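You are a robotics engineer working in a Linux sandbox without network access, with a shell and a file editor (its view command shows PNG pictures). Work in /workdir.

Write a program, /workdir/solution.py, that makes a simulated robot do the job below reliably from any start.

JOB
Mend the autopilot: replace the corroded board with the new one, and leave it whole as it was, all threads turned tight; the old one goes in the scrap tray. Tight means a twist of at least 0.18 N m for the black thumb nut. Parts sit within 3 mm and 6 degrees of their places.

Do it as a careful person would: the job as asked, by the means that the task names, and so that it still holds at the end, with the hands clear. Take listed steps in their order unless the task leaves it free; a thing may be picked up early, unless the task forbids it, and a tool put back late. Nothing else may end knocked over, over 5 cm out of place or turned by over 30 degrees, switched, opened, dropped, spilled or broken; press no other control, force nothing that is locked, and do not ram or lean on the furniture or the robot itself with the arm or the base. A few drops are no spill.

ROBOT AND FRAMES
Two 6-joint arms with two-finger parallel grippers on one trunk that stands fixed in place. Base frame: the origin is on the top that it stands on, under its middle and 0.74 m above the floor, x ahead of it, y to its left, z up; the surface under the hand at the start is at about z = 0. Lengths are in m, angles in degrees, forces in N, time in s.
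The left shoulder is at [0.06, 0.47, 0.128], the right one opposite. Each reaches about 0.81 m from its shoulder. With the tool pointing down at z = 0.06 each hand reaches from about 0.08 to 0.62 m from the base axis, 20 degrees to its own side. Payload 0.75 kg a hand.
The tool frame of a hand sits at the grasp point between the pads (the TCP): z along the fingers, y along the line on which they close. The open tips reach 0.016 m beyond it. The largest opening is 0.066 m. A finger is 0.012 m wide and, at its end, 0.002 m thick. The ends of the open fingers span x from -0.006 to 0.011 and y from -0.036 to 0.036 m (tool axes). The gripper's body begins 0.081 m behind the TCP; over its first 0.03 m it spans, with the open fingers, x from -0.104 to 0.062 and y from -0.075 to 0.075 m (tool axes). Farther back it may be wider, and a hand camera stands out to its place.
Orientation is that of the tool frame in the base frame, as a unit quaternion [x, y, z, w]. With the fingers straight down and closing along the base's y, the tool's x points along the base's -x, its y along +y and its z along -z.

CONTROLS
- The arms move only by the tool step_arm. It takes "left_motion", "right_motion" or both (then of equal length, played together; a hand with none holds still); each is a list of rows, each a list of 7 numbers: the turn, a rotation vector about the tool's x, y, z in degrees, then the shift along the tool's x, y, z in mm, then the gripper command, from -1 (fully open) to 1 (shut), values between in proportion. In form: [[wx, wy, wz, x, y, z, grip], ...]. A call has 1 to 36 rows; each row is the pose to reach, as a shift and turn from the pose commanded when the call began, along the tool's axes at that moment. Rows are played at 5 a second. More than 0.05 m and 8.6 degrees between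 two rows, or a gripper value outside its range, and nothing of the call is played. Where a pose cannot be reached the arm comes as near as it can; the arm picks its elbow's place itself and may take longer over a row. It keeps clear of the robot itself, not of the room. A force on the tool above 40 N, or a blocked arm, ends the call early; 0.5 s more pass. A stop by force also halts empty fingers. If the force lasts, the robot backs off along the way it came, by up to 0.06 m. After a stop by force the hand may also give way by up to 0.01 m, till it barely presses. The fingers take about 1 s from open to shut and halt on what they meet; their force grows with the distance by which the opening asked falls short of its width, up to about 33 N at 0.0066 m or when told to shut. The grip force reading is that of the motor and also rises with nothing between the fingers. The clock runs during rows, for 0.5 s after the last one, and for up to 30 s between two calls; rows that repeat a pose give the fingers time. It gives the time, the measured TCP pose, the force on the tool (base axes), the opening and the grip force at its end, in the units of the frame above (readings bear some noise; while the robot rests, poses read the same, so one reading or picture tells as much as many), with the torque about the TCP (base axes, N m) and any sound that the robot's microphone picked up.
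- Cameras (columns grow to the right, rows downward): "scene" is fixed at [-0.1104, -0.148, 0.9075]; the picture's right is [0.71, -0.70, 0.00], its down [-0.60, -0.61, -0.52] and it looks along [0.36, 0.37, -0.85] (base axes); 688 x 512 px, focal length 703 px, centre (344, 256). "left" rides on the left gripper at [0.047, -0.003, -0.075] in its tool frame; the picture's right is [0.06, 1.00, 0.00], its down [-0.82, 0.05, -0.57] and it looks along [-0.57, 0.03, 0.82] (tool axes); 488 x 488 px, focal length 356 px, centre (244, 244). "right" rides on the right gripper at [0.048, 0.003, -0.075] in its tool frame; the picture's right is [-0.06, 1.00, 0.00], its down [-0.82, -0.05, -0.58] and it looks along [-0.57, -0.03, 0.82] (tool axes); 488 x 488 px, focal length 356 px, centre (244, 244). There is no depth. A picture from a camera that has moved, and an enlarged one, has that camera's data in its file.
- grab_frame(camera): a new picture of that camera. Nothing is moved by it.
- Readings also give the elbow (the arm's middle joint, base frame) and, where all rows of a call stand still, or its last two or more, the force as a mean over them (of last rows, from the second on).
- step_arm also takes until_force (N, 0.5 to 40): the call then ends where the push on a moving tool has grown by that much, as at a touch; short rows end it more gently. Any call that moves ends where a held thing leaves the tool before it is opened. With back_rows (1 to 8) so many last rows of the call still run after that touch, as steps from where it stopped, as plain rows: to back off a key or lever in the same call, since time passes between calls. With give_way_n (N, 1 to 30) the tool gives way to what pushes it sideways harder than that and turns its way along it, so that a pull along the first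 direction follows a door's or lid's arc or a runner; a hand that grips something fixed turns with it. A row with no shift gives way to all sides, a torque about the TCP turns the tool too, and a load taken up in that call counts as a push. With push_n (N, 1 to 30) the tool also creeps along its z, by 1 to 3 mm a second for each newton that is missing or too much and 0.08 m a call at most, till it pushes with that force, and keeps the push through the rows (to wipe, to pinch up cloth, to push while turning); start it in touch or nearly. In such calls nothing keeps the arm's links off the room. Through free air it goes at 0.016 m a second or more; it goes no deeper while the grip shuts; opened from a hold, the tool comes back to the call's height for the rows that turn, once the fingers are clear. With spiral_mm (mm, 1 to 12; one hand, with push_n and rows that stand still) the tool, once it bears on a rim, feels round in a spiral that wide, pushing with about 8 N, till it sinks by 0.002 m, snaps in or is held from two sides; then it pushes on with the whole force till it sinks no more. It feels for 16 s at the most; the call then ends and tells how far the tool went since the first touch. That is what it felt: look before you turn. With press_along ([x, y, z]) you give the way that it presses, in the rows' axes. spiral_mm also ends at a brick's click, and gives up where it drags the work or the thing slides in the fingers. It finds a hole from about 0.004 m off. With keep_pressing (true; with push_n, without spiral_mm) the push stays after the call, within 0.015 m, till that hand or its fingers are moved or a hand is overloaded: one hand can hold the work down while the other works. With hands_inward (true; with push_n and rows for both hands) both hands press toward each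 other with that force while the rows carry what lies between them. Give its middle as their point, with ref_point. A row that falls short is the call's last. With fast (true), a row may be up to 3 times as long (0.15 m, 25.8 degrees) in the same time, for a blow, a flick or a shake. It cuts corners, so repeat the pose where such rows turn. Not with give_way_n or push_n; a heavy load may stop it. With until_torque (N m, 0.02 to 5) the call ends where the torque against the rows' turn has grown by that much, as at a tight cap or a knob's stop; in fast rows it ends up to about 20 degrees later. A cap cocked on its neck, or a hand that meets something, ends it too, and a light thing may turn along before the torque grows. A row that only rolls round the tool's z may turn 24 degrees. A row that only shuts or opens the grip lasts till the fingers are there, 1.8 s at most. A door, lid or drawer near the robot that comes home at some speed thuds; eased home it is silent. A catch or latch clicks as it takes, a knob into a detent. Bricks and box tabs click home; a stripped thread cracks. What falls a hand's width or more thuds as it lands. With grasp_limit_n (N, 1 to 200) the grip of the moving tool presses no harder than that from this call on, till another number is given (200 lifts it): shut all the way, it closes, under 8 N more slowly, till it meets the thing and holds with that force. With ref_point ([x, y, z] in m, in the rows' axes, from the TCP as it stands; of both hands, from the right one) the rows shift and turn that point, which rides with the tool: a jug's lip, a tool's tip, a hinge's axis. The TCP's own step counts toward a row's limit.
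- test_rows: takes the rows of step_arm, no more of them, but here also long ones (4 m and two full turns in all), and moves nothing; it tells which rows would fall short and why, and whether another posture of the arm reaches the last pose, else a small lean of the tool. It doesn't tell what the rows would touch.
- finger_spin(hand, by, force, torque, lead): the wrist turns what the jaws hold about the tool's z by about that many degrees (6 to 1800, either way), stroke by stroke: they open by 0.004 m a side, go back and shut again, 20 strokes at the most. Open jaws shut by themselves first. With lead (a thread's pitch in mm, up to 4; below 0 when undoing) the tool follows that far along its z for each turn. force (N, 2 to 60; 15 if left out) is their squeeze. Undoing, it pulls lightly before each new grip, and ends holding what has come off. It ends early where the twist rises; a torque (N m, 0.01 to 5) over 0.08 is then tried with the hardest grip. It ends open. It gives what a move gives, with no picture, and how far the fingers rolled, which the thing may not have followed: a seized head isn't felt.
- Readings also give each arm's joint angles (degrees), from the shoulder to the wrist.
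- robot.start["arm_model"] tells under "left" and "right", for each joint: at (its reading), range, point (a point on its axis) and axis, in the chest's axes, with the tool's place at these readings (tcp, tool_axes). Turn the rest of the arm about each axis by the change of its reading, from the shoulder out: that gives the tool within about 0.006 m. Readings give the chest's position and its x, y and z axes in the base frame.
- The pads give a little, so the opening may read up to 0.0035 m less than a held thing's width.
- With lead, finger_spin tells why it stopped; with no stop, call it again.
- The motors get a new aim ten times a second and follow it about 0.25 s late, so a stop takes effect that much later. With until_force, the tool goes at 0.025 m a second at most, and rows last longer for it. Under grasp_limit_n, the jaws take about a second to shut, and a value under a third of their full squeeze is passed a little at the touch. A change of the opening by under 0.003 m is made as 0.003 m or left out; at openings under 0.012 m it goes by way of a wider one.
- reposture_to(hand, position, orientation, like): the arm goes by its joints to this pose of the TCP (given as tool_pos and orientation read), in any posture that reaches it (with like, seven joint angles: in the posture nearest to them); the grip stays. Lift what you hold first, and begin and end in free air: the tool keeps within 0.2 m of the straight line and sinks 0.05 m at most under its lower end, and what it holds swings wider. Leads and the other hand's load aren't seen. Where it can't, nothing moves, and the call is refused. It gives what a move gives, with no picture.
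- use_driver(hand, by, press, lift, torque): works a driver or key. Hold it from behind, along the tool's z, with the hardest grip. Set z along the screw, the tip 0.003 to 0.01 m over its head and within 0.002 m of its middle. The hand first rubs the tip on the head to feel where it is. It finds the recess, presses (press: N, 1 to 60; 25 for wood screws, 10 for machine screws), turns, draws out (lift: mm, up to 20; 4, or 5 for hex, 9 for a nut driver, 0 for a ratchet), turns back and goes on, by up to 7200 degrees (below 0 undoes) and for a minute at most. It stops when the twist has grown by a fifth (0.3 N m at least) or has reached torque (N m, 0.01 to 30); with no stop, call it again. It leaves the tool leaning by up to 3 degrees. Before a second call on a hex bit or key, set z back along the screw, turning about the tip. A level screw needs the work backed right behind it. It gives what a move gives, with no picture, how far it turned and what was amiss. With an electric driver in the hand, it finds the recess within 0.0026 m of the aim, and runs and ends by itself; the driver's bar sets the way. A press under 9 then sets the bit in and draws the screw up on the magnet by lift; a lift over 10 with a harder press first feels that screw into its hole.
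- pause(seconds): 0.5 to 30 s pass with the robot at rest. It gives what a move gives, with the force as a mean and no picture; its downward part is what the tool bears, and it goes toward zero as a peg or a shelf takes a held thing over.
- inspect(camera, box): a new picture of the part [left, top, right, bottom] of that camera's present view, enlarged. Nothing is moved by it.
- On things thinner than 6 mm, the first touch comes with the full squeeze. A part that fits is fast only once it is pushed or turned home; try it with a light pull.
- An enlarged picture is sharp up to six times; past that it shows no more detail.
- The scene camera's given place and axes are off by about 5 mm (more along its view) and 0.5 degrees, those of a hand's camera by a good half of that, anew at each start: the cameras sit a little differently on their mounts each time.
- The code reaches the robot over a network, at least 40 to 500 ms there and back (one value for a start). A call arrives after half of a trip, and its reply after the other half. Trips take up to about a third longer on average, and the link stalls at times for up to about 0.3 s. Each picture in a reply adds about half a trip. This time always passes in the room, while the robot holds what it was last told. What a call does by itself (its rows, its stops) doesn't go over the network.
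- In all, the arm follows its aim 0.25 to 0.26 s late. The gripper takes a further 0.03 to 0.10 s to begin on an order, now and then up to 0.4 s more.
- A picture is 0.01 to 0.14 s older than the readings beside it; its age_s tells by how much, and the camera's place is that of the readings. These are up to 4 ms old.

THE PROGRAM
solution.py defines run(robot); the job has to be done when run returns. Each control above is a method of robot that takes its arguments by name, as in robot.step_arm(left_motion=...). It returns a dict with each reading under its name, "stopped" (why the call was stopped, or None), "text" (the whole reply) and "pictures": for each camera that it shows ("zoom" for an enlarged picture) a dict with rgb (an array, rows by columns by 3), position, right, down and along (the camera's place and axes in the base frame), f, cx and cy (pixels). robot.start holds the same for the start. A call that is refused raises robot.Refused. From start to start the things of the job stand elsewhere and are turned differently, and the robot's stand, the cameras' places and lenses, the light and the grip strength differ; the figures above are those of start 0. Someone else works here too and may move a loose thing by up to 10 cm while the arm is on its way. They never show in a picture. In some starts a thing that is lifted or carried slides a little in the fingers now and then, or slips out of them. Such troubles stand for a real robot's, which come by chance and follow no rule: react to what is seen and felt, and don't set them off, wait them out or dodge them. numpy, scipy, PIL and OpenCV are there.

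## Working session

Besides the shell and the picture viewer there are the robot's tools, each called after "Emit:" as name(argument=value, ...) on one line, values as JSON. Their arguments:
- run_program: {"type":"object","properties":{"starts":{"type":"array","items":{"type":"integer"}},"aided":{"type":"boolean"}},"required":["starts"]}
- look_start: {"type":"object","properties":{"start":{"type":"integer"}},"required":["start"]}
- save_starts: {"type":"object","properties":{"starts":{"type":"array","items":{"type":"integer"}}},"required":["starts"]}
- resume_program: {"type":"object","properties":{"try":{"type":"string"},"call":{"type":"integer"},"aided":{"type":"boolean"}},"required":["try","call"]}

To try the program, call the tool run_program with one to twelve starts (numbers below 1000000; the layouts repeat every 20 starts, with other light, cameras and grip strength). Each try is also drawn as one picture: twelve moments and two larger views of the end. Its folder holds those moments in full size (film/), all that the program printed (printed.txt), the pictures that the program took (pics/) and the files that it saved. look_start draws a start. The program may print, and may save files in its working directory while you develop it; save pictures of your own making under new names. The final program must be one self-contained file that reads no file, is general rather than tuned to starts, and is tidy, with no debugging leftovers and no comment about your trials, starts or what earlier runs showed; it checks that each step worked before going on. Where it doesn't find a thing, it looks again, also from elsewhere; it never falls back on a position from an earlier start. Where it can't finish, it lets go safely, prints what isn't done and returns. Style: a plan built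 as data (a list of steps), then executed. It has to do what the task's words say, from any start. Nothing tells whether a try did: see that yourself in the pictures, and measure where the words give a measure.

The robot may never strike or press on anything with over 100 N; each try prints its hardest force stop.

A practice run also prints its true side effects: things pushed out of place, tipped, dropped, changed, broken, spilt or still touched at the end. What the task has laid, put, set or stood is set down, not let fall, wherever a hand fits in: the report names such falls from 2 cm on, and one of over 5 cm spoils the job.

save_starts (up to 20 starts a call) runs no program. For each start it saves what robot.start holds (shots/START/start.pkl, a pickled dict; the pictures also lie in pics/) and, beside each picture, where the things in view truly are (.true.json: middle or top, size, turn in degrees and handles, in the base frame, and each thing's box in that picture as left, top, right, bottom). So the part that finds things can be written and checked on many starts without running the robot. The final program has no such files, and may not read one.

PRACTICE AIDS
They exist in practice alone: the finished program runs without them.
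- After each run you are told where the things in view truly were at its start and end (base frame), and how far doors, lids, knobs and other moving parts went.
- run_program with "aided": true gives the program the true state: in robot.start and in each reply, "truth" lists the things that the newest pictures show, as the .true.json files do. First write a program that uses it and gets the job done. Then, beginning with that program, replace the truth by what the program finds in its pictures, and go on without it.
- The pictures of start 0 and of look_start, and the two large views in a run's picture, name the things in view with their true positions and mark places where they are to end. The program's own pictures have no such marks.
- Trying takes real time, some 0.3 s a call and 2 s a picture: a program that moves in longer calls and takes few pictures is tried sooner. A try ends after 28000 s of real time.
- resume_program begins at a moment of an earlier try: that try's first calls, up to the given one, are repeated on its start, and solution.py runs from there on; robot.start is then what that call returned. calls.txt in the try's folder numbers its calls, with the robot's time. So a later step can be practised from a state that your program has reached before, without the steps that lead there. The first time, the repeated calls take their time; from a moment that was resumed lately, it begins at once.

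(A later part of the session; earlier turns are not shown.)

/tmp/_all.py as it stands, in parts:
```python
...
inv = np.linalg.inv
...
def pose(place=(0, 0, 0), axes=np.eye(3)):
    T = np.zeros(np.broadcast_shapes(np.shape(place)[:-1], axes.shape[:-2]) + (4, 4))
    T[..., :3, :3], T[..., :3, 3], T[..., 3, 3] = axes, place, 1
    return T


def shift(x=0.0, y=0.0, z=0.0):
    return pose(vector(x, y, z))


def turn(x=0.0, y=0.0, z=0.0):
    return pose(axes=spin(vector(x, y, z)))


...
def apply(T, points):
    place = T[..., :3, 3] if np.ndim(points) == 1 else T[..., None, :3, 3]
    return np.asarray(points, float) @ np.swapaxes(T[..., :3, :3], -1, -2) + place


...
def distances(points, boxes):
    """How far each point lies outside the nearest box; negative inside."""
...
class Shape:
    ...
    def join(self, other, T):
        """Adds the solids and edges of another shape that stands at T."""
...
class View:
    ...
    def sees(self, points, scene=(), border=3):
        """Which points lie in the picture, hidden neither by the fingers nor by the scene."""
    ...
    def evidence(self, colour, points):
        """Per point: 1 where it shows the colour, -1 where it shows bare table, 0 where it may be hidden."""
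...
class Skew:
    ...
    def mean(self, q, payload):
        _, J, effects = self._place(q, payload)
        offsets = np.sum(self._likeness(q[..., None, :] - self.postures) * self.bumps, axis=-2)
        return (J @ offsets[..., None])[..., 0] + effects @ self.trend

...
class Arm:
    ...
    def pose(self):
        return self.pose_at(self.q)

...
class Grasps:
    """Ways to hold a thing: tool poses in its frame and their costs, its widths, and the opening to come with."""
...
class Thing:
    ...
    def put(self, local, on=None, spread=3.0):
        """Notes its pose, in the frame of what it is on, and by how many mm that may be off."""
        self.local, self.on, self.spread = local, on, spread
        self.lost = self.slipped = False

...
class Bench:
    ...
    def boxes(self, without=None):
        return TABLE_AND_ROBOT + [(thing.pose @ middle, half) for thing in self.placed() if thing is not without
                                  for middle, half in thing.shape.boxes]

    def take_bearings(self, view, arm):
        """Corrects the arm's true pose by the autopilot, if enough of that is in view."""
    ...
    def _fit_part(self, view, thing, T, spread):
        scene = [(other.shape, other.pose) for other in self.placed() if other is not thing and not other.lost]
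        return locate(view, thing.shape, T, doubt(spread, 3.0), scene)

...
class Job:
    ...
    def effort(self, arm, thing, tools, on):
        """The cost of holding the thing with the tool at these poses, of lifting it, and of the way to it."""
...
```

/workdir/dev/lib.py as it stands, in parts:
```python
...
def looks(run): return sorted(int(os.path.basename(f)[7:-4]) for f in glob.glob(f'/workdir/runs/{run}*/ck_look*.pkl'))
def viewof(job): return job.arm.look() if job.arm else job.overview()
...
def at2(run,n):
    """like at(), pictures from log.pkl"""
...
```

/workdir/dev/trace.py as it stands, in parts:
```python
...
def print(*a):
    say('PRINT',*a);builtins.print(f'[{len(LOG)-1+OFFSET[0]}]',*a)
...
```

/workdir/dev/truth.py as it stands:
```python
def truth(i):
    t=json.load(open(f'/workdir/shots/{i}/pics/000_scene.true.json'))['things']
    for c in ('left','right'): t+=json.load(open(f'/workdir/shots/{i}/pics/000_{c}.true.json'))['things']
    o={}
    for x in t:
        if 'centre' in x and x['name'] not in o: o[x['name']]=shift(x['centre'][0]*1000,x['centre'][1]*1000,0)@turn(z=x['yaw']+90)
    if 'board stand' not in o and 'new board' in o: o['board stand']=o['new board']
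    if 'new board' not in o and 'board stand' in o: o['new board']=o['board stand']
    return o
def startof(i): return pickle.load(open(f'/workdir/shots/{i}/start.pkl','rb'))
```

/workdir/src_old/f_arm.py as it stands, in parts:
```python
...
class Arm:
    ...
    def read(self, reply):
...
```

Emit:
run_program(starts=[200,201,202,203,204,205,206,207,208,209,210,211], aided=true)

```text
start 200: the program ran to its end; ended at 510 s after 212 calls; force stops 0; side effects: none; picture: runs/038_start200/film.png
truly, at the start (base frame, m): autopilot cover middle [0.36, 0.05, 0.07], turned -90.0 degrees; new board middle [0.283, -0.166, 0.038], turned -73.0 degrees; black thumb nut middle [0.36, 0.126, 0.112], turned -90.0 degrees; black thumb nut middle [0.36, -0.026, 0.112], turned -90.0 degrees; scrap tray top [0.276, 0.384, 0.004], turned -70.0 degrees; board stand middle [0.283, -0.166, 0.008], turned -73.0 degrees; scrap tray middle [0.276, 0.384, 0.018], turned -70.0 degrees; leaflet middle [0.602, 0.049, 0.133], turned -109.0 degrees
truly, at the end (base frame, m): retaining bar middle [0.361, 0.049, 0.093], turned -90.0 degrees; autopilot cover middle [0.101, 0.191, 0.054], turned 0.0 degrees; compass board middle [0.36, 0.092, 0.053], turned -90.0 degrees; processor board middle [0.36, 0.008, 0.053], turned -90.0 degrees; new board middle [0.36, 0.05, 0.053], turned -90.0 degrees; black thumb nut middle [0.189, 0.041, 0.008], turned 99.0 degrees; black thumb nut middle [0.192, -0.076, 0.008], turned 106.0 degrees; corroded board middle [0.276, 0.384, 0.037], turned -40.0 degrees; scrap tray top [0.276, 0.384, 0.004], turned -70.0 degrees; leaflet middle [0.602, 0.049, 0.133], turned -109.0 degrees; board stand middle [0.283, -0.166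, 0.008], turned -73.0 degrees; scrap tray middle [0.276, 0.384, 0.018], turned -70.0 degrees
[134]   the bar slipped out of the fingers

start 201: the program ran to its end; ended at 528 s after 194 calls; force stops 0; side effects: none; picture: runs/038_start201/film.png
truly, at the start (base frame, m): autopilot cover middle [0.31, 0.0, 0.07], turned -90.0 degrees; new board middle [0.241, -0.271, 0.038], turned -101.0 degrees; black thumb nut middle [0.31, 0.076, 0.112], turned -90.0 degrees; black thumb nut middle [0.31, -0.076, 0.112], turned -90.0 degrees; scrap tray top [0.133, 0.239, 0.004], turned -66.0 degrees; leaflet middle [0.52, -0.122, 0.133], turned -77.0 degrees; board stand middle [0.241, -0.271, 0.008], turned -101.0 degrees; scrap tray middle [0.133, 0.239, 0.018], turned -66.0 degrees
truly, at the end (base frame, m): retaining bar middle [0.396, -0.087, 0.008], turned -77.0 degrees; autopilot cover middle [0.375, 0.324, 0.054], turned -91.0 degrees; compass board middle [0.31, 0.042, 0.053], turned -90.0 degrees; processor board middle [0.31, -0.042, 0.053], turned -90.0 degrees; new board middle [0.31, 0.0, 0.053], turned -90.0 degrees; black thumb nut middle [0.137, -0.032, 0.008], turned -133.0 degrees; black thumb nut middle [0.166, -0.151, 0.008], turned 101.0 degrees; corroded board middle [0.131, 0.239, 0.037], turned 129.0 degrees; scrap tray top [0.133, 0.239, 0.004], turned -66.0 degrees; board stand middle [0.241, -0.271, 0.008], turned -101.0 degrees; scrap tray middle [0.133, 0.239, 0.018], turned -66.0 degrees; leaflet middle [0.521, -0.122, 0.133], turned -77.0 degrees
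[135]   the bar slipped out of the fingers
[191]   neither arm has the room and the reach to move the bar
[193]   neither arm has the room and the reach to move the bar
[193]   neither arm has the room and the reach to move the bar
[193]   neither arm has the room and the reach to move the bar
[193]   neither arm has the room and the reach to move the bar
[194] STOPPED 5 tries have failed

start 202: the program ran to its end; ended at 534 s after 231 calls; force stops 0; side effects: none; picture: runs/038_start202/film.png
truly, at the start (base frame, m): autopilot cover middle [0.36, 0.0, 0.07], turned -90.0 degrees; new board middle [0.339, -0.262, 0.038], turned -82.0 degrees; black thumb nut middle [0.36, 0.076, 0.112], turned -90.0 degrees; black thumb nut middle [0.36, -0.076, 0.112], turned -90.0 degrees; scrap tray top [0.38, 0.314, 0.004], turned -67.0 degrees; board stand middle [0.339, -0.262, 0.008], turned -82.0 degrees; scrap tray middle [0.38, 0.314, 0.018], turned -67.0 degrees; leaflet middle [0.666, 0.104, 0.133], turned -97.0 degrees
truly, at the end (base frame, m): retaining bar middle [0.36, 0.001, 0.093], turned -90.0 degrees; autopilot cover middle [0.126, 0.208, 0.054], turned 1.0 degrees; compass board middle [0.36, 0.042, 0.053], turned -90.0 degrees; processor board middle [0.36, -0.042, 0.053], turned -90.0 degrees; new board middle [0.36, 0.0, 0.053], turned -90.0 degrees; black thumb nut middle [0.215, -0.121, 0.008], turned -131.0 degrees; corroded board middle [0.382, 0.314, 0.037], turned -67.0 degrees; scrap tray top [0.382, 0.313, 0.004], turned -67.0 degrees; board stand middle [0.339, -0.262, 0.008], turned -82.0 degrees; scrap tray middle [0.382, 0.313, 0.018], turned -67.0 degrees; leaflet middle [0.666, 0.104, 0.133], turned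 -97.0 degrees
[134]   the bar slipped out of the fingers

start 203: the program ran to its end; ended at 485 s after 214 calls; force stops 0; side effects: none; picture: runs/038_start203/film.png
truly, at the start (base frame, m): autopilot cover middle [0.31, 0.0, 0.07], turned -90.0 degrees; new board middle [0.175, -0.212, 0.038], turned -115.0 degrees; black thumb nut middle [0.31, 0.076, 0.112], turned -90.0 degrees; black thumb nut middle [0.31, -0.076, 0.112], turned -90.0 degrees; scrap tray top [0.153, 0.261, 0.004], turned -97.0 degrees; leaflet middle [0.572, -0.05, 0.133], turned -89.0 degrees; board stand middle [0.175, -0.212, 0.008], turned -115.0 degrees; scrap tray middle [0.153, 0.261, 0.018], turned -97.0 degrees
truly, at the end (base frame, m): retaining bar middle [0.31, -0.001, 0.093], turned -90.0 degrees; autopilot cover middle [0.375, 0.353, 0.054], turned -90.0 degrees; compass board middle [0.31, 0.042, 0.053], turned -90.0 degrees; processor board middle [0.31, -0.042, 0.053], turned -90.0 degrees; new board middle [0.31, 0.0, 0.053], turned -90.0 degrees; black thumb nut middle [0.132, -0.069, 0.008], turned -140.0 degrees; black thumb nut middle [0.162, 0.026, 0.008], turned -141.0 degrees; corroded board middle [0.153, 0.261, 0.037], turned 128.0 degrees; scrap tray top [0.153, 0.261, 0.004], turned -97.0 degrees; leaflet middle [0.572, -0.05, 0.133], turned -89.0 degrees; board stand middle [0.175, -0.212, 0.008], turned -115.0 degrees; scrap tray middle [0.153, 0.261, 0.018], turned -97.0 degrees
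[138]   the bar slipped out of the fingers

start 204: the program ran to its end; ended at 511 s after 197 calls; force stops 0; side effects: none; picture: runs/038_start204/film.png
truly, at the start (base frame, m): autopilot cover middle [0.36, 0.05, 0.07], turned -90.0 degrees; new board middle [0.288, -0.207, 0.038], turned -73.0 degrees; black thumb nut middle [0.36, 0.126, 0.112], turned -90.0 degrees; black thumb nut middle [0.36, -0.026, 0.112], turned -90.0 degrees; scrap tray top [0.247, 0.332, 0.004], turned -119.0 degrees; scrap tray middle [0.247, 0.332, 0.018], turned -119.0 degrees; board stand middle [0.288, -0.207, 0.008], turned -73.0 degrees; leaflet middle [0.587, 0.119, 0.133], turned -103.0 degrees
truly, at the end (base frame, m): retaining bar middle [0.469, 0.087, 0.008], turned -106.0 degrees; autopilot cover middle [0.471, -0.298, 0.054], turned -135.0 degrees; compass board middle [0.36, 0.092, 0.053], turned -90.0 degrees; processor board middle [0.36, 0.008, 0.053], turned -90.0 degrees; new board middle [0.36, 0.05, 0.053], turned -90.0 degrees; black thumb nut middle [0.196, 0.062, 0.008], turned 100.0 degrees; black thumb nut middle [0.197, -0.059, 0.008], turned -131.0 degrees; corroded board middle [0.246, 0.331, 0.037], turned -45.0 degrees; scrap tray top [0.247, 0.332, 0.004], turned -119.0 degrees; scrap tray middle [0.247, 0.332, 0.018], turned -119.0 degrees; board stand middle [0.287, -0.208, 0.008], turned -72.0 degrees
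[136]   the bar slipped out of the fingers
[194]   neither arm has the room and the reach to move the bar
[196]   neither arm has the room and the reach to move the bar
[196]   neither arm has the room and the reach to move the bar
[196]   neither arm has the room and the reach to move the bar
[196]   neither arm has the room and the reach to move the bar
[197] STOPPED 5 tries have failed

start 205: the program ran to its end; ended at 509 s after 217 calls; force stops 0; side effects: none; picture: runs/038_start205/film.png
truly, at the start (base frame, m): autopilot cover middle [0.36, 0.15, 0.07], turned -90.0 degrees; new board middle [0.271, -0.071, 0.038], turned -75.0 degrees; black thumb nut middle [0.36, 0.226, 0.112], turned -90.0 degrees; black thumb nut middle [0.36, 0.074, 0.112], turned -90.0 degrees; scrap tray top [0.253, 0.368, 0.004], turned -116.0 degrees; scrap tray middle [0.253, 0.368, 0.018], turned -116.0 degrees; leaflet middle [0.672, 0.186, 0.133], turned -82.0 degrees
truly, at the end (base frame, m): retaining bar middle [0.36, 0.151, 0.093], turned -90.0 degrees; autopilot cover middle [0.093, -0.218, 0.054], turned -90.0 degrees; compass board middle [0.36, 0.192, 0.053], turned -90.0 degrees; processor board middle [0.36, 0.108, 0.053], turned -90.0 degrees; new board middle [0.36, 0.15, 0.053], turned -90.0 degrees; black thumb nut middle [0.18, 0.139, 0.008], turned 104.0 degrees; black thumb nut middle [0.429, 0.35, 0.008], turned -139.0 degrees; corroded board middle [0.251, 0.368, 0.037], turned 170.0 degrees; scrap tray top [0.253, 0.368, 0.004], turned -116.0 degrees; board stand middle [0.271, -0.071, 0.008], turned -75.0 degrees; scrap tray middle [0.253, 0.368, 0.018], turned -116.0 degrees; leaflet middle [0.672, 0.186,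 0.133], turned -82.0 degrees
[138]   the bar slipped out of the fingers

start 206: the program ran to its end; ended at 517 s after 184 calls; force stops 0; side effects: none; picture: runs/038_start206/film.png
truly, at the start (base frame, m): autopilot cover middle [0.31, 0.0, 0.07], turned -90.0 degrees; new board middle [0.238, -0.186, 0.038], turned -120.0 degrees; black thumb nut middle [0.31, 0.076, 0.112], turned -90.0 degrees; black thumb nut middle [0.31, -0.076, 0.112], turned -90.0 degrees; scrap tray top [0.215, 0.227, 0.004], turned -79.0 degrees; board stand middle [0.238, -0.186, 0.008], turned -120.0 degrees; scrap tray middle [0.215, 0.227, 0.018], turned -79.0 degrees; leaflet middle [0.584, -0.098, 0.133], turned -95.0 degrees
truly, at the end (base frame, m): retaining bar middle [0.33, -0.016, 0.092], turned -90.0 degrees; autopilot cover middle [0.433, 0.303, 0.054], turned -89.0 degrees; compass board middle [0.31, 0.042, 0.053], turned -90.0 degrees; processor board middle [0.31, -0.042, 0.053], turned -90.0 degrees; new board middle [0.238, -0.186, 0.038], turned -120.0 degrees; black thumb nut middle [0.132, -0.055, 0.008], turned -135.0 degrees; black thumb nut middle [0.161, 0.037, 0.008], turned -136.0 degrees; corroded board middle [0.31, 0.0, 0.053], turned -90.0 degrees; scrap tray top [0.215, 0.227, 0.004], turned -79.0 degrees; scrap tray middle [0.215, 0.227, 0.018], turned -79.0 degrees; board stand middle [0.238, -0.186, 0.008], turned -120.0 degrees
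[112]   the cover slipped out of the fingers
[147]   the bar slipped out of the fingers
[160]   the autopilot can't be made out
[168]   the autopilot can't be made out
[176]   the autopilot can't be made out
[184]   the autopilot can't be made out
[184] STOPPED 5 tries have failed

start 207: the program ran to its end; ended at 488 s after 190 calls; force stops 0; side effects: pilot bar is still touched; picture: runs/038_start207/film.png
truly, at the start (base frame, m): autopilot cover middle [0.21, -0.1, 0.07], turned -90.0 degrees; new board middle [0.05, -0.274, 0.038], turned -83.0 degrees; black thumb nut middle [0.21, -0.024, 0.112], turned -90.0 degrees; black thumb nut middle [0.21, -0.176, 0.112], turned -90.0 degrees; scrap tray top [0.187, 0.279, 0.004], turned -102.0 degrees; leaflet middle [0.472, -0.099, 0.133], turned -78.0 degrees; scrap tray middle [0.187, 0.279, 0.018], turned -102.0 degrees
truly, at the end (base frame, m): retaining bar middle [0.261, -0.43, 0.287], turned -90.0 degrees; autopilot cover middle [0.426, 0.312, 0.054], turned -90.0 degrees; compass board middle [0.21, -0.058, 0.053], turned -90.0 degrees; processor board middle [0.21, -0.142, 0.053], turned -90.0 degrees; new board middle [0.05, -0.274, 0.038], turned -83.0 degrees; black thumb nut middle [0.151, 0.102, 0.008], turned 99.0 degrees; black thumb nut middle [0.334, -0.287, 0.008], turned 104.0 degrees; corroded board middle [0.21, -0.1, 0.053], turned -90.0 degrees; scrap tray top [0.187, 0.279, 0.004], turned -102.0 degrees; scrap tray middle [0.187, 0.279, 0.018], turned -102.0 degrees; board stand middle [0.05, -0.274, 0.008], turned -83.0 degrees; leaflet middle [0.472, -0.099, 0.133], turned -78.0 degrees
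[137]   the bar slipped out of the fingers
[185]   the bar won't go down into its place
[186]   the bar can't be brought to its place in this grasp
[187]   the bar can't be brought to its place in this grasp
[188]   the bar can't be brought to its place in this grasp
[189]   the bar can't be brought to its place in this grasp
[190] STOPPED 5 tries have failed

start 208: the program ran to its end; ended at 528 s after 213 calls; force stops 0; side effects: none; picture: runs/038_start208/film.png
truly, at the start (base frame, m): autopilot cover middle [0.31, 0.0, 0.07], turned -90.0 degrees; new board middle [0.155, -0.147, 0.038], turned -71.0 degrees; black thumb nut middle [0.31, 0.076, 0.112], turned -90.0 degrees; black thumb nut middle [0.31, -0.076, 0.112], turned -90.0 degrees; scrap tray top [0.097, 0.251, 0.004], turned -95.0 degrees; board stand middle [0.155, -0.147, 0.008], turned -71.0 degrees; scrap tray middle [0.097, 0.251, 0.018], turned -95.0 degrees; leaflet middle [0.583, 0.085, 0.133], turned -96.0 degrees
truly, at the end (base frame, m): retaining bar middle [0.31, -0.001, 0.093], turned -90.0 degrees; autopilot cover middle [0.338, -0.317, 0.054], turned -91.0 degrees; compass board middle [0.31, 0.042, 0.053], turned -90.0 degrees; processor board middle [0.31, -0.042, 0.053], turned -90.0 degrees; new board middle [0.31, 0.0, 0.053], turned -90.0 degrees; black thumb nut middle [0.4, 0.193, 0.008], turned -142.0 degrees; black thumb nut middle [0.162, -0.015, 0.008], turned -141.0 degrees; corroded board middle [0.095, 0.251, 0.037], turned 115.0 degrees; scrap tray top [0.097, 0.251, 0.004], turned -95.0 degrees; board stand middle [0.156, -0.149, 0.008], turned -71.0 degrees; leaflet middle [0.583, 0.085, 0.133], turned -96.0 degrees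; scrap tray middle [0.097, 0.251, 0.018], turned -95.0 degrees
[134]   the bar slipped out of the fingers

start 209: the program ran to its end; ended at 625 s after 269 calls; force stops 0; side effects: none; picture: runs/038_start209/film.png
truly, at the start (base frame, m): autopilot cover middle [0.31, 0.0, 0.07], turned -90.0 degrees; new board middle [0.306, -0.288, 0.038], turned -122.0 degrees; black thumb nut middle [0.31, 0.076, 0.112], turned -90.0 degrees; black thumb nut middle [0.31, -0.076, 0.112], turned -90.0 degrees; scrap tray top [0.279, 0.352, 0.004], turned -111.0 degrees; board stand middle [0.306, -0.288, 0.008], turned -122.0 degrees; leaflet middle [0.569, 0.095, 0.133], turned -97.0 degrees; scrap tray middle [0.279, 0.352, 0.018], turned -111.0 degrees
truly, at the end (base frame, m): retaining bar middle [0.237, -0.163, 0.008], turned -42.0 degrees; autopilot cover middle [0.458, -0.42, 0.054], turned -136.0 degrees; compass board middle [0.31, 0.042, 0.053], turned -90.0 degrees; processor board middle [0.31, -0.042, 0.053], turned -90.0 degrees; new board middle [0.31, 0.0, 0.053], turned -90.0 degrees; black thumb nut middle [0.126, -0.026, 0.008], turned -124.0 degrees; black thumb nut middle [0.157, 0.061, 0.008], turned -135.0 degrees; corroded board middle [0.278, 0.353, 0.037], turned -50.0 degrees; scrap tray top [0.279, 0.352, 0.004], turned -111.0 degrees; scrap tray middle [0.279, 0.352, 0.018], turned -111.0 degrees; board stand middle [0.306, -0.288, 0.008], turned -122.0 degrees
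[132]   the bar slipped out of the fingers
[220]   the fingers missed the bar
[232]   the fingers missed the bar
[243]   the fingers missed the bar
[254]   the fingers missed the bar
[265]   the fingers missed the bar
[269] STOPPED 5 tries have failed

start 210: the program ran to its end; ended at 517 s after 198 calls; force stops 0; side effects: none; picture: runs/038_start210/film.png
truly, at the start (base frame, m): autopilot cover middle [0.36, 0.0, 0.07], turned -90.0 degrees; new board middle [0.32, -0.209, 0.038], turned -122.0 degrees; black thumb nut middle [0.36, 0.076, 0.112], turned -90.0 degrees; black thumb nut middle [0.36, -0.076, 0.112], turned -90.0 degrees; scrap tray top [0.337, 0.383, 0.004], turned -103.0 degrees; board stand middle [0.32, -0.209, 0.008], turned -122.0 degrees; leaflet middle [0.538, -0.009, 0.133], turned -95.0 degrees; scrap tray middle [0.337, 0.383, 0.018], turned -103.0 degrees
truly, at the end (base frame, m): retaining bar middle [0.283, -0.008, 0.006], turned -90.0 degrees; autopilot cover middle [0.151, 0.179, 0.054], turned -136.0 degrees; compass board middle [0.36, 0.042, 0.053], turned -90.0 degrees; processor board middle [0.36, -0.042, 0.053], turned -90.0 degrees; new board middle [0.36, 0.0, 0.053], turned -90.0 degrees; black thumb nut middle [0.182, -0.001, 0.008], turned 96.0 degrees; black thumb nut middle [0.211, -0.117, 0.008], turned -139.0 degrees; corroded board middle [0.34, 0.383, 0.037], turned -164.0 degrees; scrap tray top [0.338, 0.382, 0.004], turned -103.0 degrees; scrap tray middle [0.338, 0.382, 0.018], turned -103.0 degrees; board stand middle [0.32, -0.21, 0.008], turned -122.0 degrees
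[139]   the bar slipped out of the fingers
[195]   neither arm has the room and the reach to move the bar
[197]   neither arm has the room and the reach to move the bar
[197]   neither arm has the room and the reach to move the bar
[197]   neither arm has the room and the reach to move the bar
[197]   neither arm has the room and the reach to move the bar
[198] STOPPED 5 tries have failed

start 211: the program ran to its end; ended at 523 s after 230 calls; force stops 0; side effects: none; picture: runs/038_start211/film.png
truly, at the start (base frame, m): autopilot cover middle [0.26, -0.05, 0.07], turned -90.0 degrees; new board middle [0.167, -0.295, 0.038], turned -53.0 degrees; black thumb nut middle [0.26, 0.026, 0.112], turned -90.0 degrees; black thumb nut middle [0.26, -0.126, 0.112], turned -90.0 degrees; scrap tray top [0.259, 0.256, 0.004], turned -110.0 degrees; leaflet middle [0.53, 0.078, 0.133], turned -109.0 degrees; board stand middle [0.167, -0.295, 0.008], turned -53.0 degrees; scrap tray middle [0.259, 0.256, 0.018], turned -110.0 degrees
truly, at the end (base frame, m): retaining bar middle [0.26, -0.051, 0.093], turned -90.0 degrees; autopilot cover middle [0.399, -0.342, 0.054], turned -90.0 degrees; compass board middle [0.26, -0.008, 0.053], turned -90.0 degrees; processor board middle [0.26, -0.092, 0.053], turned -90.0 degrees; new board middle [0.26, -0.05, 0.053], turned -90.0 degrees; black thumb nut middle [0.158, 0.138, 0.008], turned -140.0 degrees; black thumb nut middle [0.097, -0.159, 0.008], turned -132.0 degrees; corroded board middle [0.262, 0.248, 0.037], turned 176.0 degrees; scrap tray top [0.26, 0.255, 0.004], turned -110.0 degrees; leaflet middle [0.53, 0.078, 0.133], turned -109.0 degrees; board stand middle [0.166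, -0.295, 0.008], turned -54.0 degrees; scrap tray middle [0.26, 0.255, 0.018], turned -110.0 degrees
[132]   the bar slipped out of the fingers
```

```bash
cd /workdir && for s in 206 207; do echo == $s; grep -A42 "FORCED drop" runs/038_start$s/trace.txt | cut -c1-180; done; grep -h FORCED runs/038*/trace.txt | cut -c1-140
```

```text
== 206
[146] FORCED drop bar row 6 at [364.4 -78.3 163.8] ('retaining bar', [0.33, -0.016, 0.092], -90.0, 0)
[147] PRINT   the bar slipped out of the fingers
[153]   bearings right True 0.71,0.65/330 [-0.3 -0.8  1.2  0.  -0.  -0.1] at [ 381.7 -159.9  294.1]
[153]   fallen back bar True 0.60,0.58/74 autopilot [ 2.   0.8 90.2] [-1.9 -0.3  0.3] err [-18.   17.    4.2] yaw -0 tilt 0
[153]   choose bar right lean 10 yaw 90
[155]   bearings right True 0.55,0.50/418 [-0.7  0.2 -0.6 -0.  -0.2  0. ] at [309.3 -13.3 196.3]
[158]   bearings right False 0.44,0.40/358 [0. 0. 0. 0. 0. 0.] at [311.6  -1.2 137.3]
[160]   bearings right True 0.67,0.66/233 [ 0.1  0.2  0.2  0.1 -0.1 -0. ] at [ 268.9 -409.9  292.1]
[160] PRINT   the autopilot can't be made out
[160]   choose bar right lean 10 yaw 90
[163]   bearings right True 0.55,0.48/408 [-0.2  0.2  0.1  0.1 -0.2 -0. ] at [308.6 -11.3 198.4]
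[166]   bearings right False 0.43,0.37/355 [ 0.  0.  0. -0. -0.  0.] at [311.7  -1.9 135.3]
[168]   bearings right True 0.67,0.66/227 [ 0.1  0.  -0.1  0.  -0.  -0. ] at [ 269.1 -410.3  292.6]
[168] PRINT   the autopilot can't be made out
[168]   choose bar right lean 10 yaw 90
[171]   bearings right True 0.55,0.47/416 [-0.2  0.  -0.1  0.  -0.1 -0. ] at [308.8 -13.1 196.2]
[174]   bearings right False 0.44,0.36/358 [ 0.  0.  0. -0. -0.  0.] at [311.7  -1.7 138.9]
[176]   bearings right True 0.68,0.66/230 [-0.1  0.1 -0.   0.  -0.   0. ] at [ 268.9 -409.9  290.3]
[176] PRINT   the autopilot can't be made out
[176]   choose bar right lean 10 yaw 90
[179]   bearings right True 0.55,0.47/408 [-0.1  0.  -0.1  0.  -0.1 -0. ] at [308.8 -12.  198.4]
[182]   bearings right False 0.45,0.39/366 [ 0.  0.  0. -0. -0. -0.] at [312.   -1.6 137.4]
[184]   bearings right True 0.68,0.66/237 [-0.   0.  -0.1  0.   0.   0. ] at [ 268.2 -409.9  291.4]
[184] PRINT   the autopilot can't be made out
[184] PRINT STOPPED 5 tries have failed
== 207
[136] FORCED drop bar row 4 at [ 282.  -133.2  144.6] ('retaining bar', [0.214, -0.1, 0.113], -90.0, 46)
[137] PRINT   the bar slipped out of the fingers
[143]   bearings right True 0.72,0.65/387 [ 0.2 -0.5  0.8  0.1 -0.1 -0. ] at [ 244.6 -197.9  292.1]
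[143]   fallen back bar False 
[143]   find bar right False 0.75,0.42/45 0.05,0.06/3
[145]   bearings right True 0.59,0.56/302 [ 0.1 -0.3  0.5 -0.  -0.1  0. ] at [ 318.1 -196.8  288.3]
[145]   fallen back bar True 0.69,0.48/103 autopilot [  0.6   0.6 100.2] [-1.2 -2.1  0.6] err [-3.6  0.8 -6.8] yaw 1 tilt 46
[145]   choose bar right lean 0 yaw 91
[147]   bearings right True 0.60,0.58/462 [-0.8  0.4  0.1  0.1 -0.2 -0. ] at [214.9 -76.9 209.1]
[150]   bearings right True 0.50,0.47/426 [-1.4 -0.2 -0.1 -0.  -0.5  0.3] at [217.3 -76.9 147. ]
[152]   lift bar miss [ 1.2 -2.5 -2.6 -0.2  0.3  0.1] op 16.3
[153]   set down bar right 95
[155]   hold bar 0.35,0.24/153 0.58,0.30/287 0.58,0.36/292 [  6.2   0.8 -15.5   0.2  -1.    0.2] err [ 0.3 -4.4  8.4] yaw 1 tilt 35
[155]   bearings right False  [ 0.  0.  0. -0. -0. -0.] at [ 340.7 -447.9   61.8]
[155]   brought to [ 340. -450.    0.] up [0. 0. 1.] tool z [ 0. -0. -1.] q [  0.3  -6.6 131.3   1.4  55.5 -89.4]
[157]     ! ['stopped in row 10 (right hand): the force on the tool changed by as much as was asked; the commanded pose now ']
[157]   lower from [-0.8 -0.4 42.   0.1  0.3 -0.1] to [-0.8 -1.3 15.  -0.1  0.4 -0.3] push 1.8
[159]   hold bar 0.61,0.26/309 0.62,0.36/286 0.62,0.36/287 [-6.6 -0.  -0.2 -0.  -0.2  0. ] err [-0.7  1.7  8.1] yaw 1 tilt 36
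[159]   bearings right False  [ 0.  0.  0. -0. -0.  0.] at [ 339.7 -442.4   52.2]
[161]     ! ['stopped in row 10 (right hand): the force on the tool changed by as much as was asked; the commanded pose now ']
[161]   lower from [-0.1 -0.6 44.5 -0.1  0.  -0.1] to [ 0.2 -0.5 15.1 -0.1 -0.2  0. ] push 1.8
[163]   hold bar 0.58,0.33/272 0.59,0.36/273 0.59,0.40/255 [-7.6 -0.  -0.2 -0.   0.1  0. ] err [-0.1 10.3  7.9] yaw 0 tilt 35
[163]   bearings right False  [ 0.  0.  0.  0.  0. -0.] at [ 340.4 -450.5   52. ]
[165]     ! ['stopped in row 10 (right hand): the force on the tool changed by as much as was asked; the commanded pose now ']
[165]   lower from [-0.4  0.3 45.6 -0.   0.3 -0.2] to [-0.7 -0.3 15.  -0.   0.2 -0.1] push 1.4
[167]   hold bar 0.57,0.30/245 0.58,0.41/244 0.58,0.41/243 [-1.4 -0.  -0.  -0.  -0.  -0. ] err [ 0.4 11.3  8. ] yaw 0 tilt 36
[167]   bearings right False  [ 0.  0.  0. -0.  0. -0.] at [ 337.6 -454.9   52.1]
[169]     ! ['stopped in row 10 (right hand): the force on the tool changed by as much as was asked; the commanded pose now ']
[169]   lower from [ 0.2 -2.2 45.2 -0.2  0.   0.4] to [-0.1 -0.9 15.1 -0.   0.2  0.4] push 1.3
[171]   hold bar 0.58,0.16/243 0.58,0.40/241 0.58,0.40/240 [-2.5 -0.  -0.1 -0.  -0.1  0. ] err [-0.4 13.8  8.1] yaw 0 tilt 36
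[171]   bearings right False  [ 0.  0.  0. -0. -0.  0.] at [ 340.9 -457.8   52.1]
[173]     ! ['stopped in row 10 (right hand): the force on the tool changed by as much as was asked; the commanded pose now ']
[173]   lower from [ 0.6 -0.4 44.   0.3 -0.  -0.4] to [ 0.3 -0.2 15.2  0.4 -0.1  0.1] push 1.2
[175]   hold bar 0.57,0.16/235 0.58,0.35/233 0.58,0.42/234 [-2.9 -0.  -0.  -0.   0.1  0. ] err [ 0.2 16.7  7.5] yaw 1 tilt 35
[175]   bearings right False  [ 0.  0.  0.  0. -0. -0.] at [ 338.6 -460.9   51.6]
[177]     ! ['stopped in row 10 (right hand): the force on the tool changed by as much as was asked; the commanded pose now ']
[177]   lower from [ 0.4  0.2 45.3  0.2 -0.1 -0.1] to [ 0.4  0.7 15.3  0.1 -0.2  0.1] push 1.8
[179]   hold bar 0.55,0.30/221 0.56,0.43/221 0.56,0.45/220 [-1.9 -0.  -0.1 -0.  -0.2 -0. ] err [ 0.  18.6  7.9] yaw 0 tilt 35
[179]   bearings right False  [ 0.  0.  0.  0. -0.  0.] at [ 339.4 -466.8   51.8]
[181]     ! ['stopped in row 10 (right hand): the force on the tool changed by as much as was asked; the commanded pose now ']
[181]   lower from [ 0.6  0.2 44.6  0.1  0.1 -0.1] to [ 0.3  0.1 15.1  0.  -0.1  0.1] push 0.9
[183]   hold bar 0.57,0.33/226 0.58,0.42/231 0.59,0.43/235 [ 1.1  0.   0.2  0.   0.2 -0. ] err [-0.  17.7  7.8] yaw 1 tilt 35
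[183]   bearings right False  [ 0.  0.  0. -0.  0.  0.] at [ 339.3 -462.6   51.9]
[133] FORCED drop bar row 9 at [456.3 194.5 118.2] ('retaining bar', [0.425, 0.131, 0.006], -91.0, 0)
[134] FORCED drop bar row 7 at [ 384.8 -149.7  144.2] ('retaining bar', [0.396, -0.087, 0.008], -77.0, 90)
[133] FORCED drop bar row 7 at [ 262.2 -104.   144.6] ('retaining bar', [0.291, -0.1, 0.006], -82.0, 0)
[137] FORCED drop bar row 8 at [ 343.1 -167.7  148.1] ('retaining bar', [0.416, -0.111, 0.006], -129.0, 0)
[135] FORCED drop bar row 7 at [423.7 157.4 147.3] ('retaining bar', [0.469, 0.087, 0.008], -106.0, 90)
[137] FORCED drop bar row 6 at [239.7 154.  118.1] ('retaining bar', [0.128, 0.158, 0.006], -93.0, 0)
[146] FORCED drop bar row 6 at [364.4 -78.3 163.8] ('retaining bar', [0.33, -0.016, 0.092], -90.0, 0)
[136] FORCED drop bar row 4 at [ 282.  -133.2  144.6] ('retaining bar', [0.214, -0.1, 0.113], -90.0, 46)
[133] FORCED drop bar row 8 at [278.4 181.2 154.9] ('retaining bar', [0.231, 0.107, 0.009], -167.0, 2)
[131] FORCED drop bar row 3 at [264.  -83.4 159.3] ('retaining bar', [0.289, -0.033, 0.092], -90.0, 0)
[138] FORCED drop bar row 8 at [229.4 -35.  120.9] ('retaining bar', [0.283, -0.008, 0.006], -90.0, 0)
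[131] FORCED drop bar row 3 at [244.2 -24.  185.8] ('retaining bar', [0.26, -0.049, 0.093], -90.0, 0)
```

```bash
cd /workdir && grep -A25 "FORCED drop" runs/038_start209/trace.txt | cut -c1-170; cat > /tmp/t1.py <<'EOF'
exec(open('/workdir/dev/lib.py').read())
import re
for d in sorted(glob.glob('runs/03[28]_start*'))[int(sys.argv[1])::2]:
    run=os.path.basename(d);tr=open(d+'/trace.txt').read()
    for n in [int(n) for n in re.findall(r'\[(\d+)\]   fallen back bar',tr)][:3]:
        try: job=at2(run,n)
        except Exception as e: continue
        v=viewof(job);c=job.bench['bar'];B=job.bench
        if job.arm: B.take_bearings(v,job.arm)
        t=[t for t in job.truth if 'bar' in t['name']];out=[]
        T=shift(z=4)@B.autopilot.pose@c.seat
        if v.sees(apply(T,c.shape.frame)).mean()<=0.7: continue
        for T,sp in ((T,(3,3,6)),(shift(z=18)@T,(3,3,6)),(T,(12,16,3))):
            f=B._fit_part(v,c,T,sp);e=v.evidence('cream',apply(f.pose,c.shape.probes['cream']))
            out.append(f"q{f.quality:.2f}/{f.count:.0f} c{(e>0).mean():.1f} {(apply(f.pose,(0,0,6))-np.array(t[0]['centre'])*1000-job.off).round() if t else ''}")
        print(run,n,t and (t[0]['centre'][2],t[0]['tilt']),' | '.join(out),flush=True)
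EOF
OMP_NUM_THREADS=1 python3 /tmp/t1.py 0 > /tmp/o0.txt 2>&1 & OMP_NUM_THREADS=1 python3 /tmp/t1.py 1 > /tmp/o1.txt 2>&1; wait; sort /tmp/o[01].txt
```

```text
[131] FORCED drop bar row 3 at [264.  -83.4 159.3] ('retaining bar', [0.289, -0.033, 0.092], -90.0, 0)
[132] PRINT   the bar slipped out of the fingers
[138]   bearings right True 0.68,0.58/338 [ 0.1 -0.7  0.7  0.  -0.  -0.1] at [ 231.5 -150.9  292. ]
[138]   fallen back bar False 0.52,0.40/65 0.47,0.40/64
[138]   find bar right False 0.16,0.07/14 0.06,0.06/3 0.10,0.10/5
[140]   bearings right True 0.68,0.60/313 [-0.2 -0.2 -0.5 -0.1  0.1 -0.1] at [ 304.9 -141.2  288.2]
[140]   fallen back bar False 0.52,0.33/64 0.52,0.43/61
[140]   find bar right False 0.36,0.34/9 0.25,0.12/12 0.49,0.36/10 0.34,0.16/9
[142]   bearings right True 0.67,0.55/321 [ 0.2 -0.8  0.6 -0.  -0.1 -0.2] at [192.  -83.4 295.3]
[142]   fallen back bar False 
[142]   find bar right False 0.12,0.08/9 0.14,0.07/14
[144]   bearings right True 0.66,0.54/224 [-0.1 -0.3 -0.  -0.   0.  -0. ] at [ 131.6 -198.9  287.5]
[144]   fallen back bar False 0.55,0.33/43 0.46,0.15/40
[144]   find bar right False 0.36,0.29/10 0.22,0.21/6 0.59,0.23/17 0.28,0.28/11
[147]   bearings left True 0.68,0.54/220 [ 0.1  0.   0.8 -0.2 -0.1  0. ] at [131.  196.3 290.7]
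[147]   fallen back bar False 0.51,0.22/38 0.46,0.23/41
[147]   find bar left True 0.09,0.12/4 0.41,0.38/16 0.27,0.22/15 0.51,0.47/20 agr 0.46 [ 357.5 -148.9    0. ] -8 moved [ 94.  -62.2  -9.5] err [  65.2 -115.2  -86. ] yaw 
[147] STEP 7 pick out the corroded board t 364.3 wall 455
[148]   find bar scene False 0.08,0.07/6 0.53,0.46/16 0.44,0.43/34 0.56,0.45/43
[148]   choose old board right lean 15 yaw 1
[151]   bearings right True 0.63,0.60/424 [-0.5  0.4 -0.8  0.1 -0.3  0. ] at [292.2   0.7 176. ]
[151] STEP 8 put the corroded board in the tray t 380.8 wall 484
[152]   find bar scene False 0.10,0.08/8 0.49,0.44/14 0.52,0.47/43 0.42,0.39/20
[152]   choose old board left lean 15 yaw 1
[155]   bearings left True 0.65,0.61/444 [-0.1  0.2 -0.4 -0.  -0.1  0. ] at [287.4  -2.6 175.7]
[158]   bearings left True 0.53,0.46/360 [-0.  -0.1 -0.3  0.1 -0.1 -0.1] at [315.8   0.9 115. ]
032_start200 154 (0.093, 0) q0.89/186 c1.0 [ 0.  0. -1.] | q0.67/174 c1.0 [-2. -1.  5.] | q0.89/185 c1.0 [-0. -0.  0.]
032_start202 219 (0.006, 180) q0.36/42 c0.0 [182.  20.  95.] | q0.36/45 c0.1 [182.  20. 112.] | q0.42/67 c0.0 [154.  52.  90.]
032_start207 137 (0.028, 15) q0.50/70 c0.0 [ 15. 138.  76.] | q0.44/72 c0.0 [ 20. 135.  86.] | q0.37/67 c0.0 [ 58. 123.  68.]
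032_start209 144 (0.092, 0) q0.75/108 c1.0 [-1.  0. -0.] | q0.74/120 c1.0 [-0. -2.  5.] | q0.74/117 c1.0 [-1. -1.  3.]
032_start211 154 (0.093, 0) q0.84/154 c1.0 [-0. -0.  0.] | q0.83/154 c1.0 [ 0. -0.  4.] | q0.84/154 c1.0 [-0. -0.  1.]
038_start202 140 (0.006, 0) q0.35/36 c0.1 [66. 99. 79.] | q0.22/31 c0.0 [ 67. 103. 111.] | q0.31/51 c0.0 [19. 87. 89.]
038_start205 144 (0.006, 0) q0.25/45 c0.0 [232.  -6.  90.] | q0.23/45 c0.0 [228.  -7.  96.] | q0.33/46 c0.1 [206. -43.  90.]
038_start206 153 (0.092, 0) q0.59/74 c0.0 [-18.  17.   4.] | q0.54/78 c0.1 [-14.  15.  16.] | q0.71/119 c1.0 [ 1. -3.  3.]
038_start207 145 (0.113, 46) q0.58/103 c1.0 [-4.  1. -7.] | q0.60/108 c1.0 [-1.  0. -1.] | q0.58/95 c1.0 [ -6.   3. -12.]
038_start208 140 (0.009, 2) q0.42/47 c0.1 [  81. -105.   86.] | q0.45/55 c0.2 [  81. -103.   96.] | q0.43/52 c0.0 [ 36. -99.  86.]
038_start209 138 (0.092, 0) q0.46/65 c0.0 [19. 34.  2.] | q0.44/64 c0.0 [14. 36. 17.] | q0.66/119 c1.0 [-1.  1.  4.]
038_start209 140 (0.092, 0) q0.43/64 c0.0 [17. 27.  3.] | q0.47/61 c0.0 [18. 34. 23.] | q0.68/117 c1.0 [-0. -1.  3.]
038_start211 135 (0.093, 0) q0.86/167 c1.0 [ 0. -1.  1.] | q0.77/161 c1.0 [-1. -1.  5.] | q0.85/166 c1.0 [-0. -1.  1.]
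```

```bash
cd /workdir && cat > /tmp/t1.py <<'EOF'
exec(open('/workdir/dev/lib.py').read())
leans=np.arange(-40,41,10)
opts={'now':Grasps(16,36,2.5,(90,270),leans,along=(0,-55,55)),'28':Grasps(16,28,2.5,(90,270),leans,along=(0,-55,55)),
'28+72':Grasps(16,28,2.5,(90,270),leans,along=(0,-45,45,-75,75)),'28+72+60':Grasps(16,28,2.5,(90,270),np.arange(-60,61,10),along=(0,-45,45,-75,75)),
'26+ends':Grasps(16,26,5,(90,270),np.arange(-60,61,10),along=(0,-45,45,-75,75))}
res={k:0 for k in opts};N=0;rng=np.random.default_rng(0)
for s in range(200,212):
    run=f'038_start{s}';n=max(k for k in looks(run) if k<128);job=at2(run,n);B=job.bench;bar=B['bar']
    for a in job.arms: a.load=None
    for k in range(12):
        while True:
            T=B.autopilot.pose@shift(rng.uniform(-150,150),rng.uniform(-150,150))@turn(z=rng.normal()*25);bar.put(T)
            if distances(apply(T,bar.shape.frame),B.boxes(bar)[1:]).min()>1: break
        N+=1
        for k,g in opts.items():
            bar.grasps=g;res[k]+=any(np.isfinite(job.effort(a,bar,T@g.poses,None)).any() for a in job.arms)
print(N,res)
EOF
OMP_NUM_THREADS=1 python3 /tmp/t1.py
```

```text
144 {'now': 140, '28': 141, '28+72': 141, '28+72+60': 141, '26+ends': 142}
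```

```bash
cd /workdir && cat > /tmp/t2.py <<'EOF'
exec(open('/tmp/t1.py').read().split('res={')[0])
for s in (201,204,210):
    run=f'038_start{s}';n=max(looks(run));job=at2(run,n);B=job.bench;bar=B['bar'];T=bar.pose
    out=[]
    for k,g in opts.items():
        bar.grasps=g;out.append([int(np.isfinite(job.effort(a,bar,T@g.poses,None)).sum()) for a in job.arms])
    print(s,(inv(B.autopilot.pose)@T)[:3,3],out)
EOF
OMP_NUM_THREADS=1 python3 /tmp/t2.py
```

```text
201 [ 92.75 -84.24   0.  ] [[0, 0], [0, 0], [0, 0], [0, 0], [0, 0]]
204 [111.72  36.24   0.  ] [[0, 0], [0, 0], [0, 0], [0, 0], [0, 0]]
210 [-77.07  -7.27   0.  ] [[0, 0], [0, 1], [1, 5], [1, 6], [1, 11]]
```

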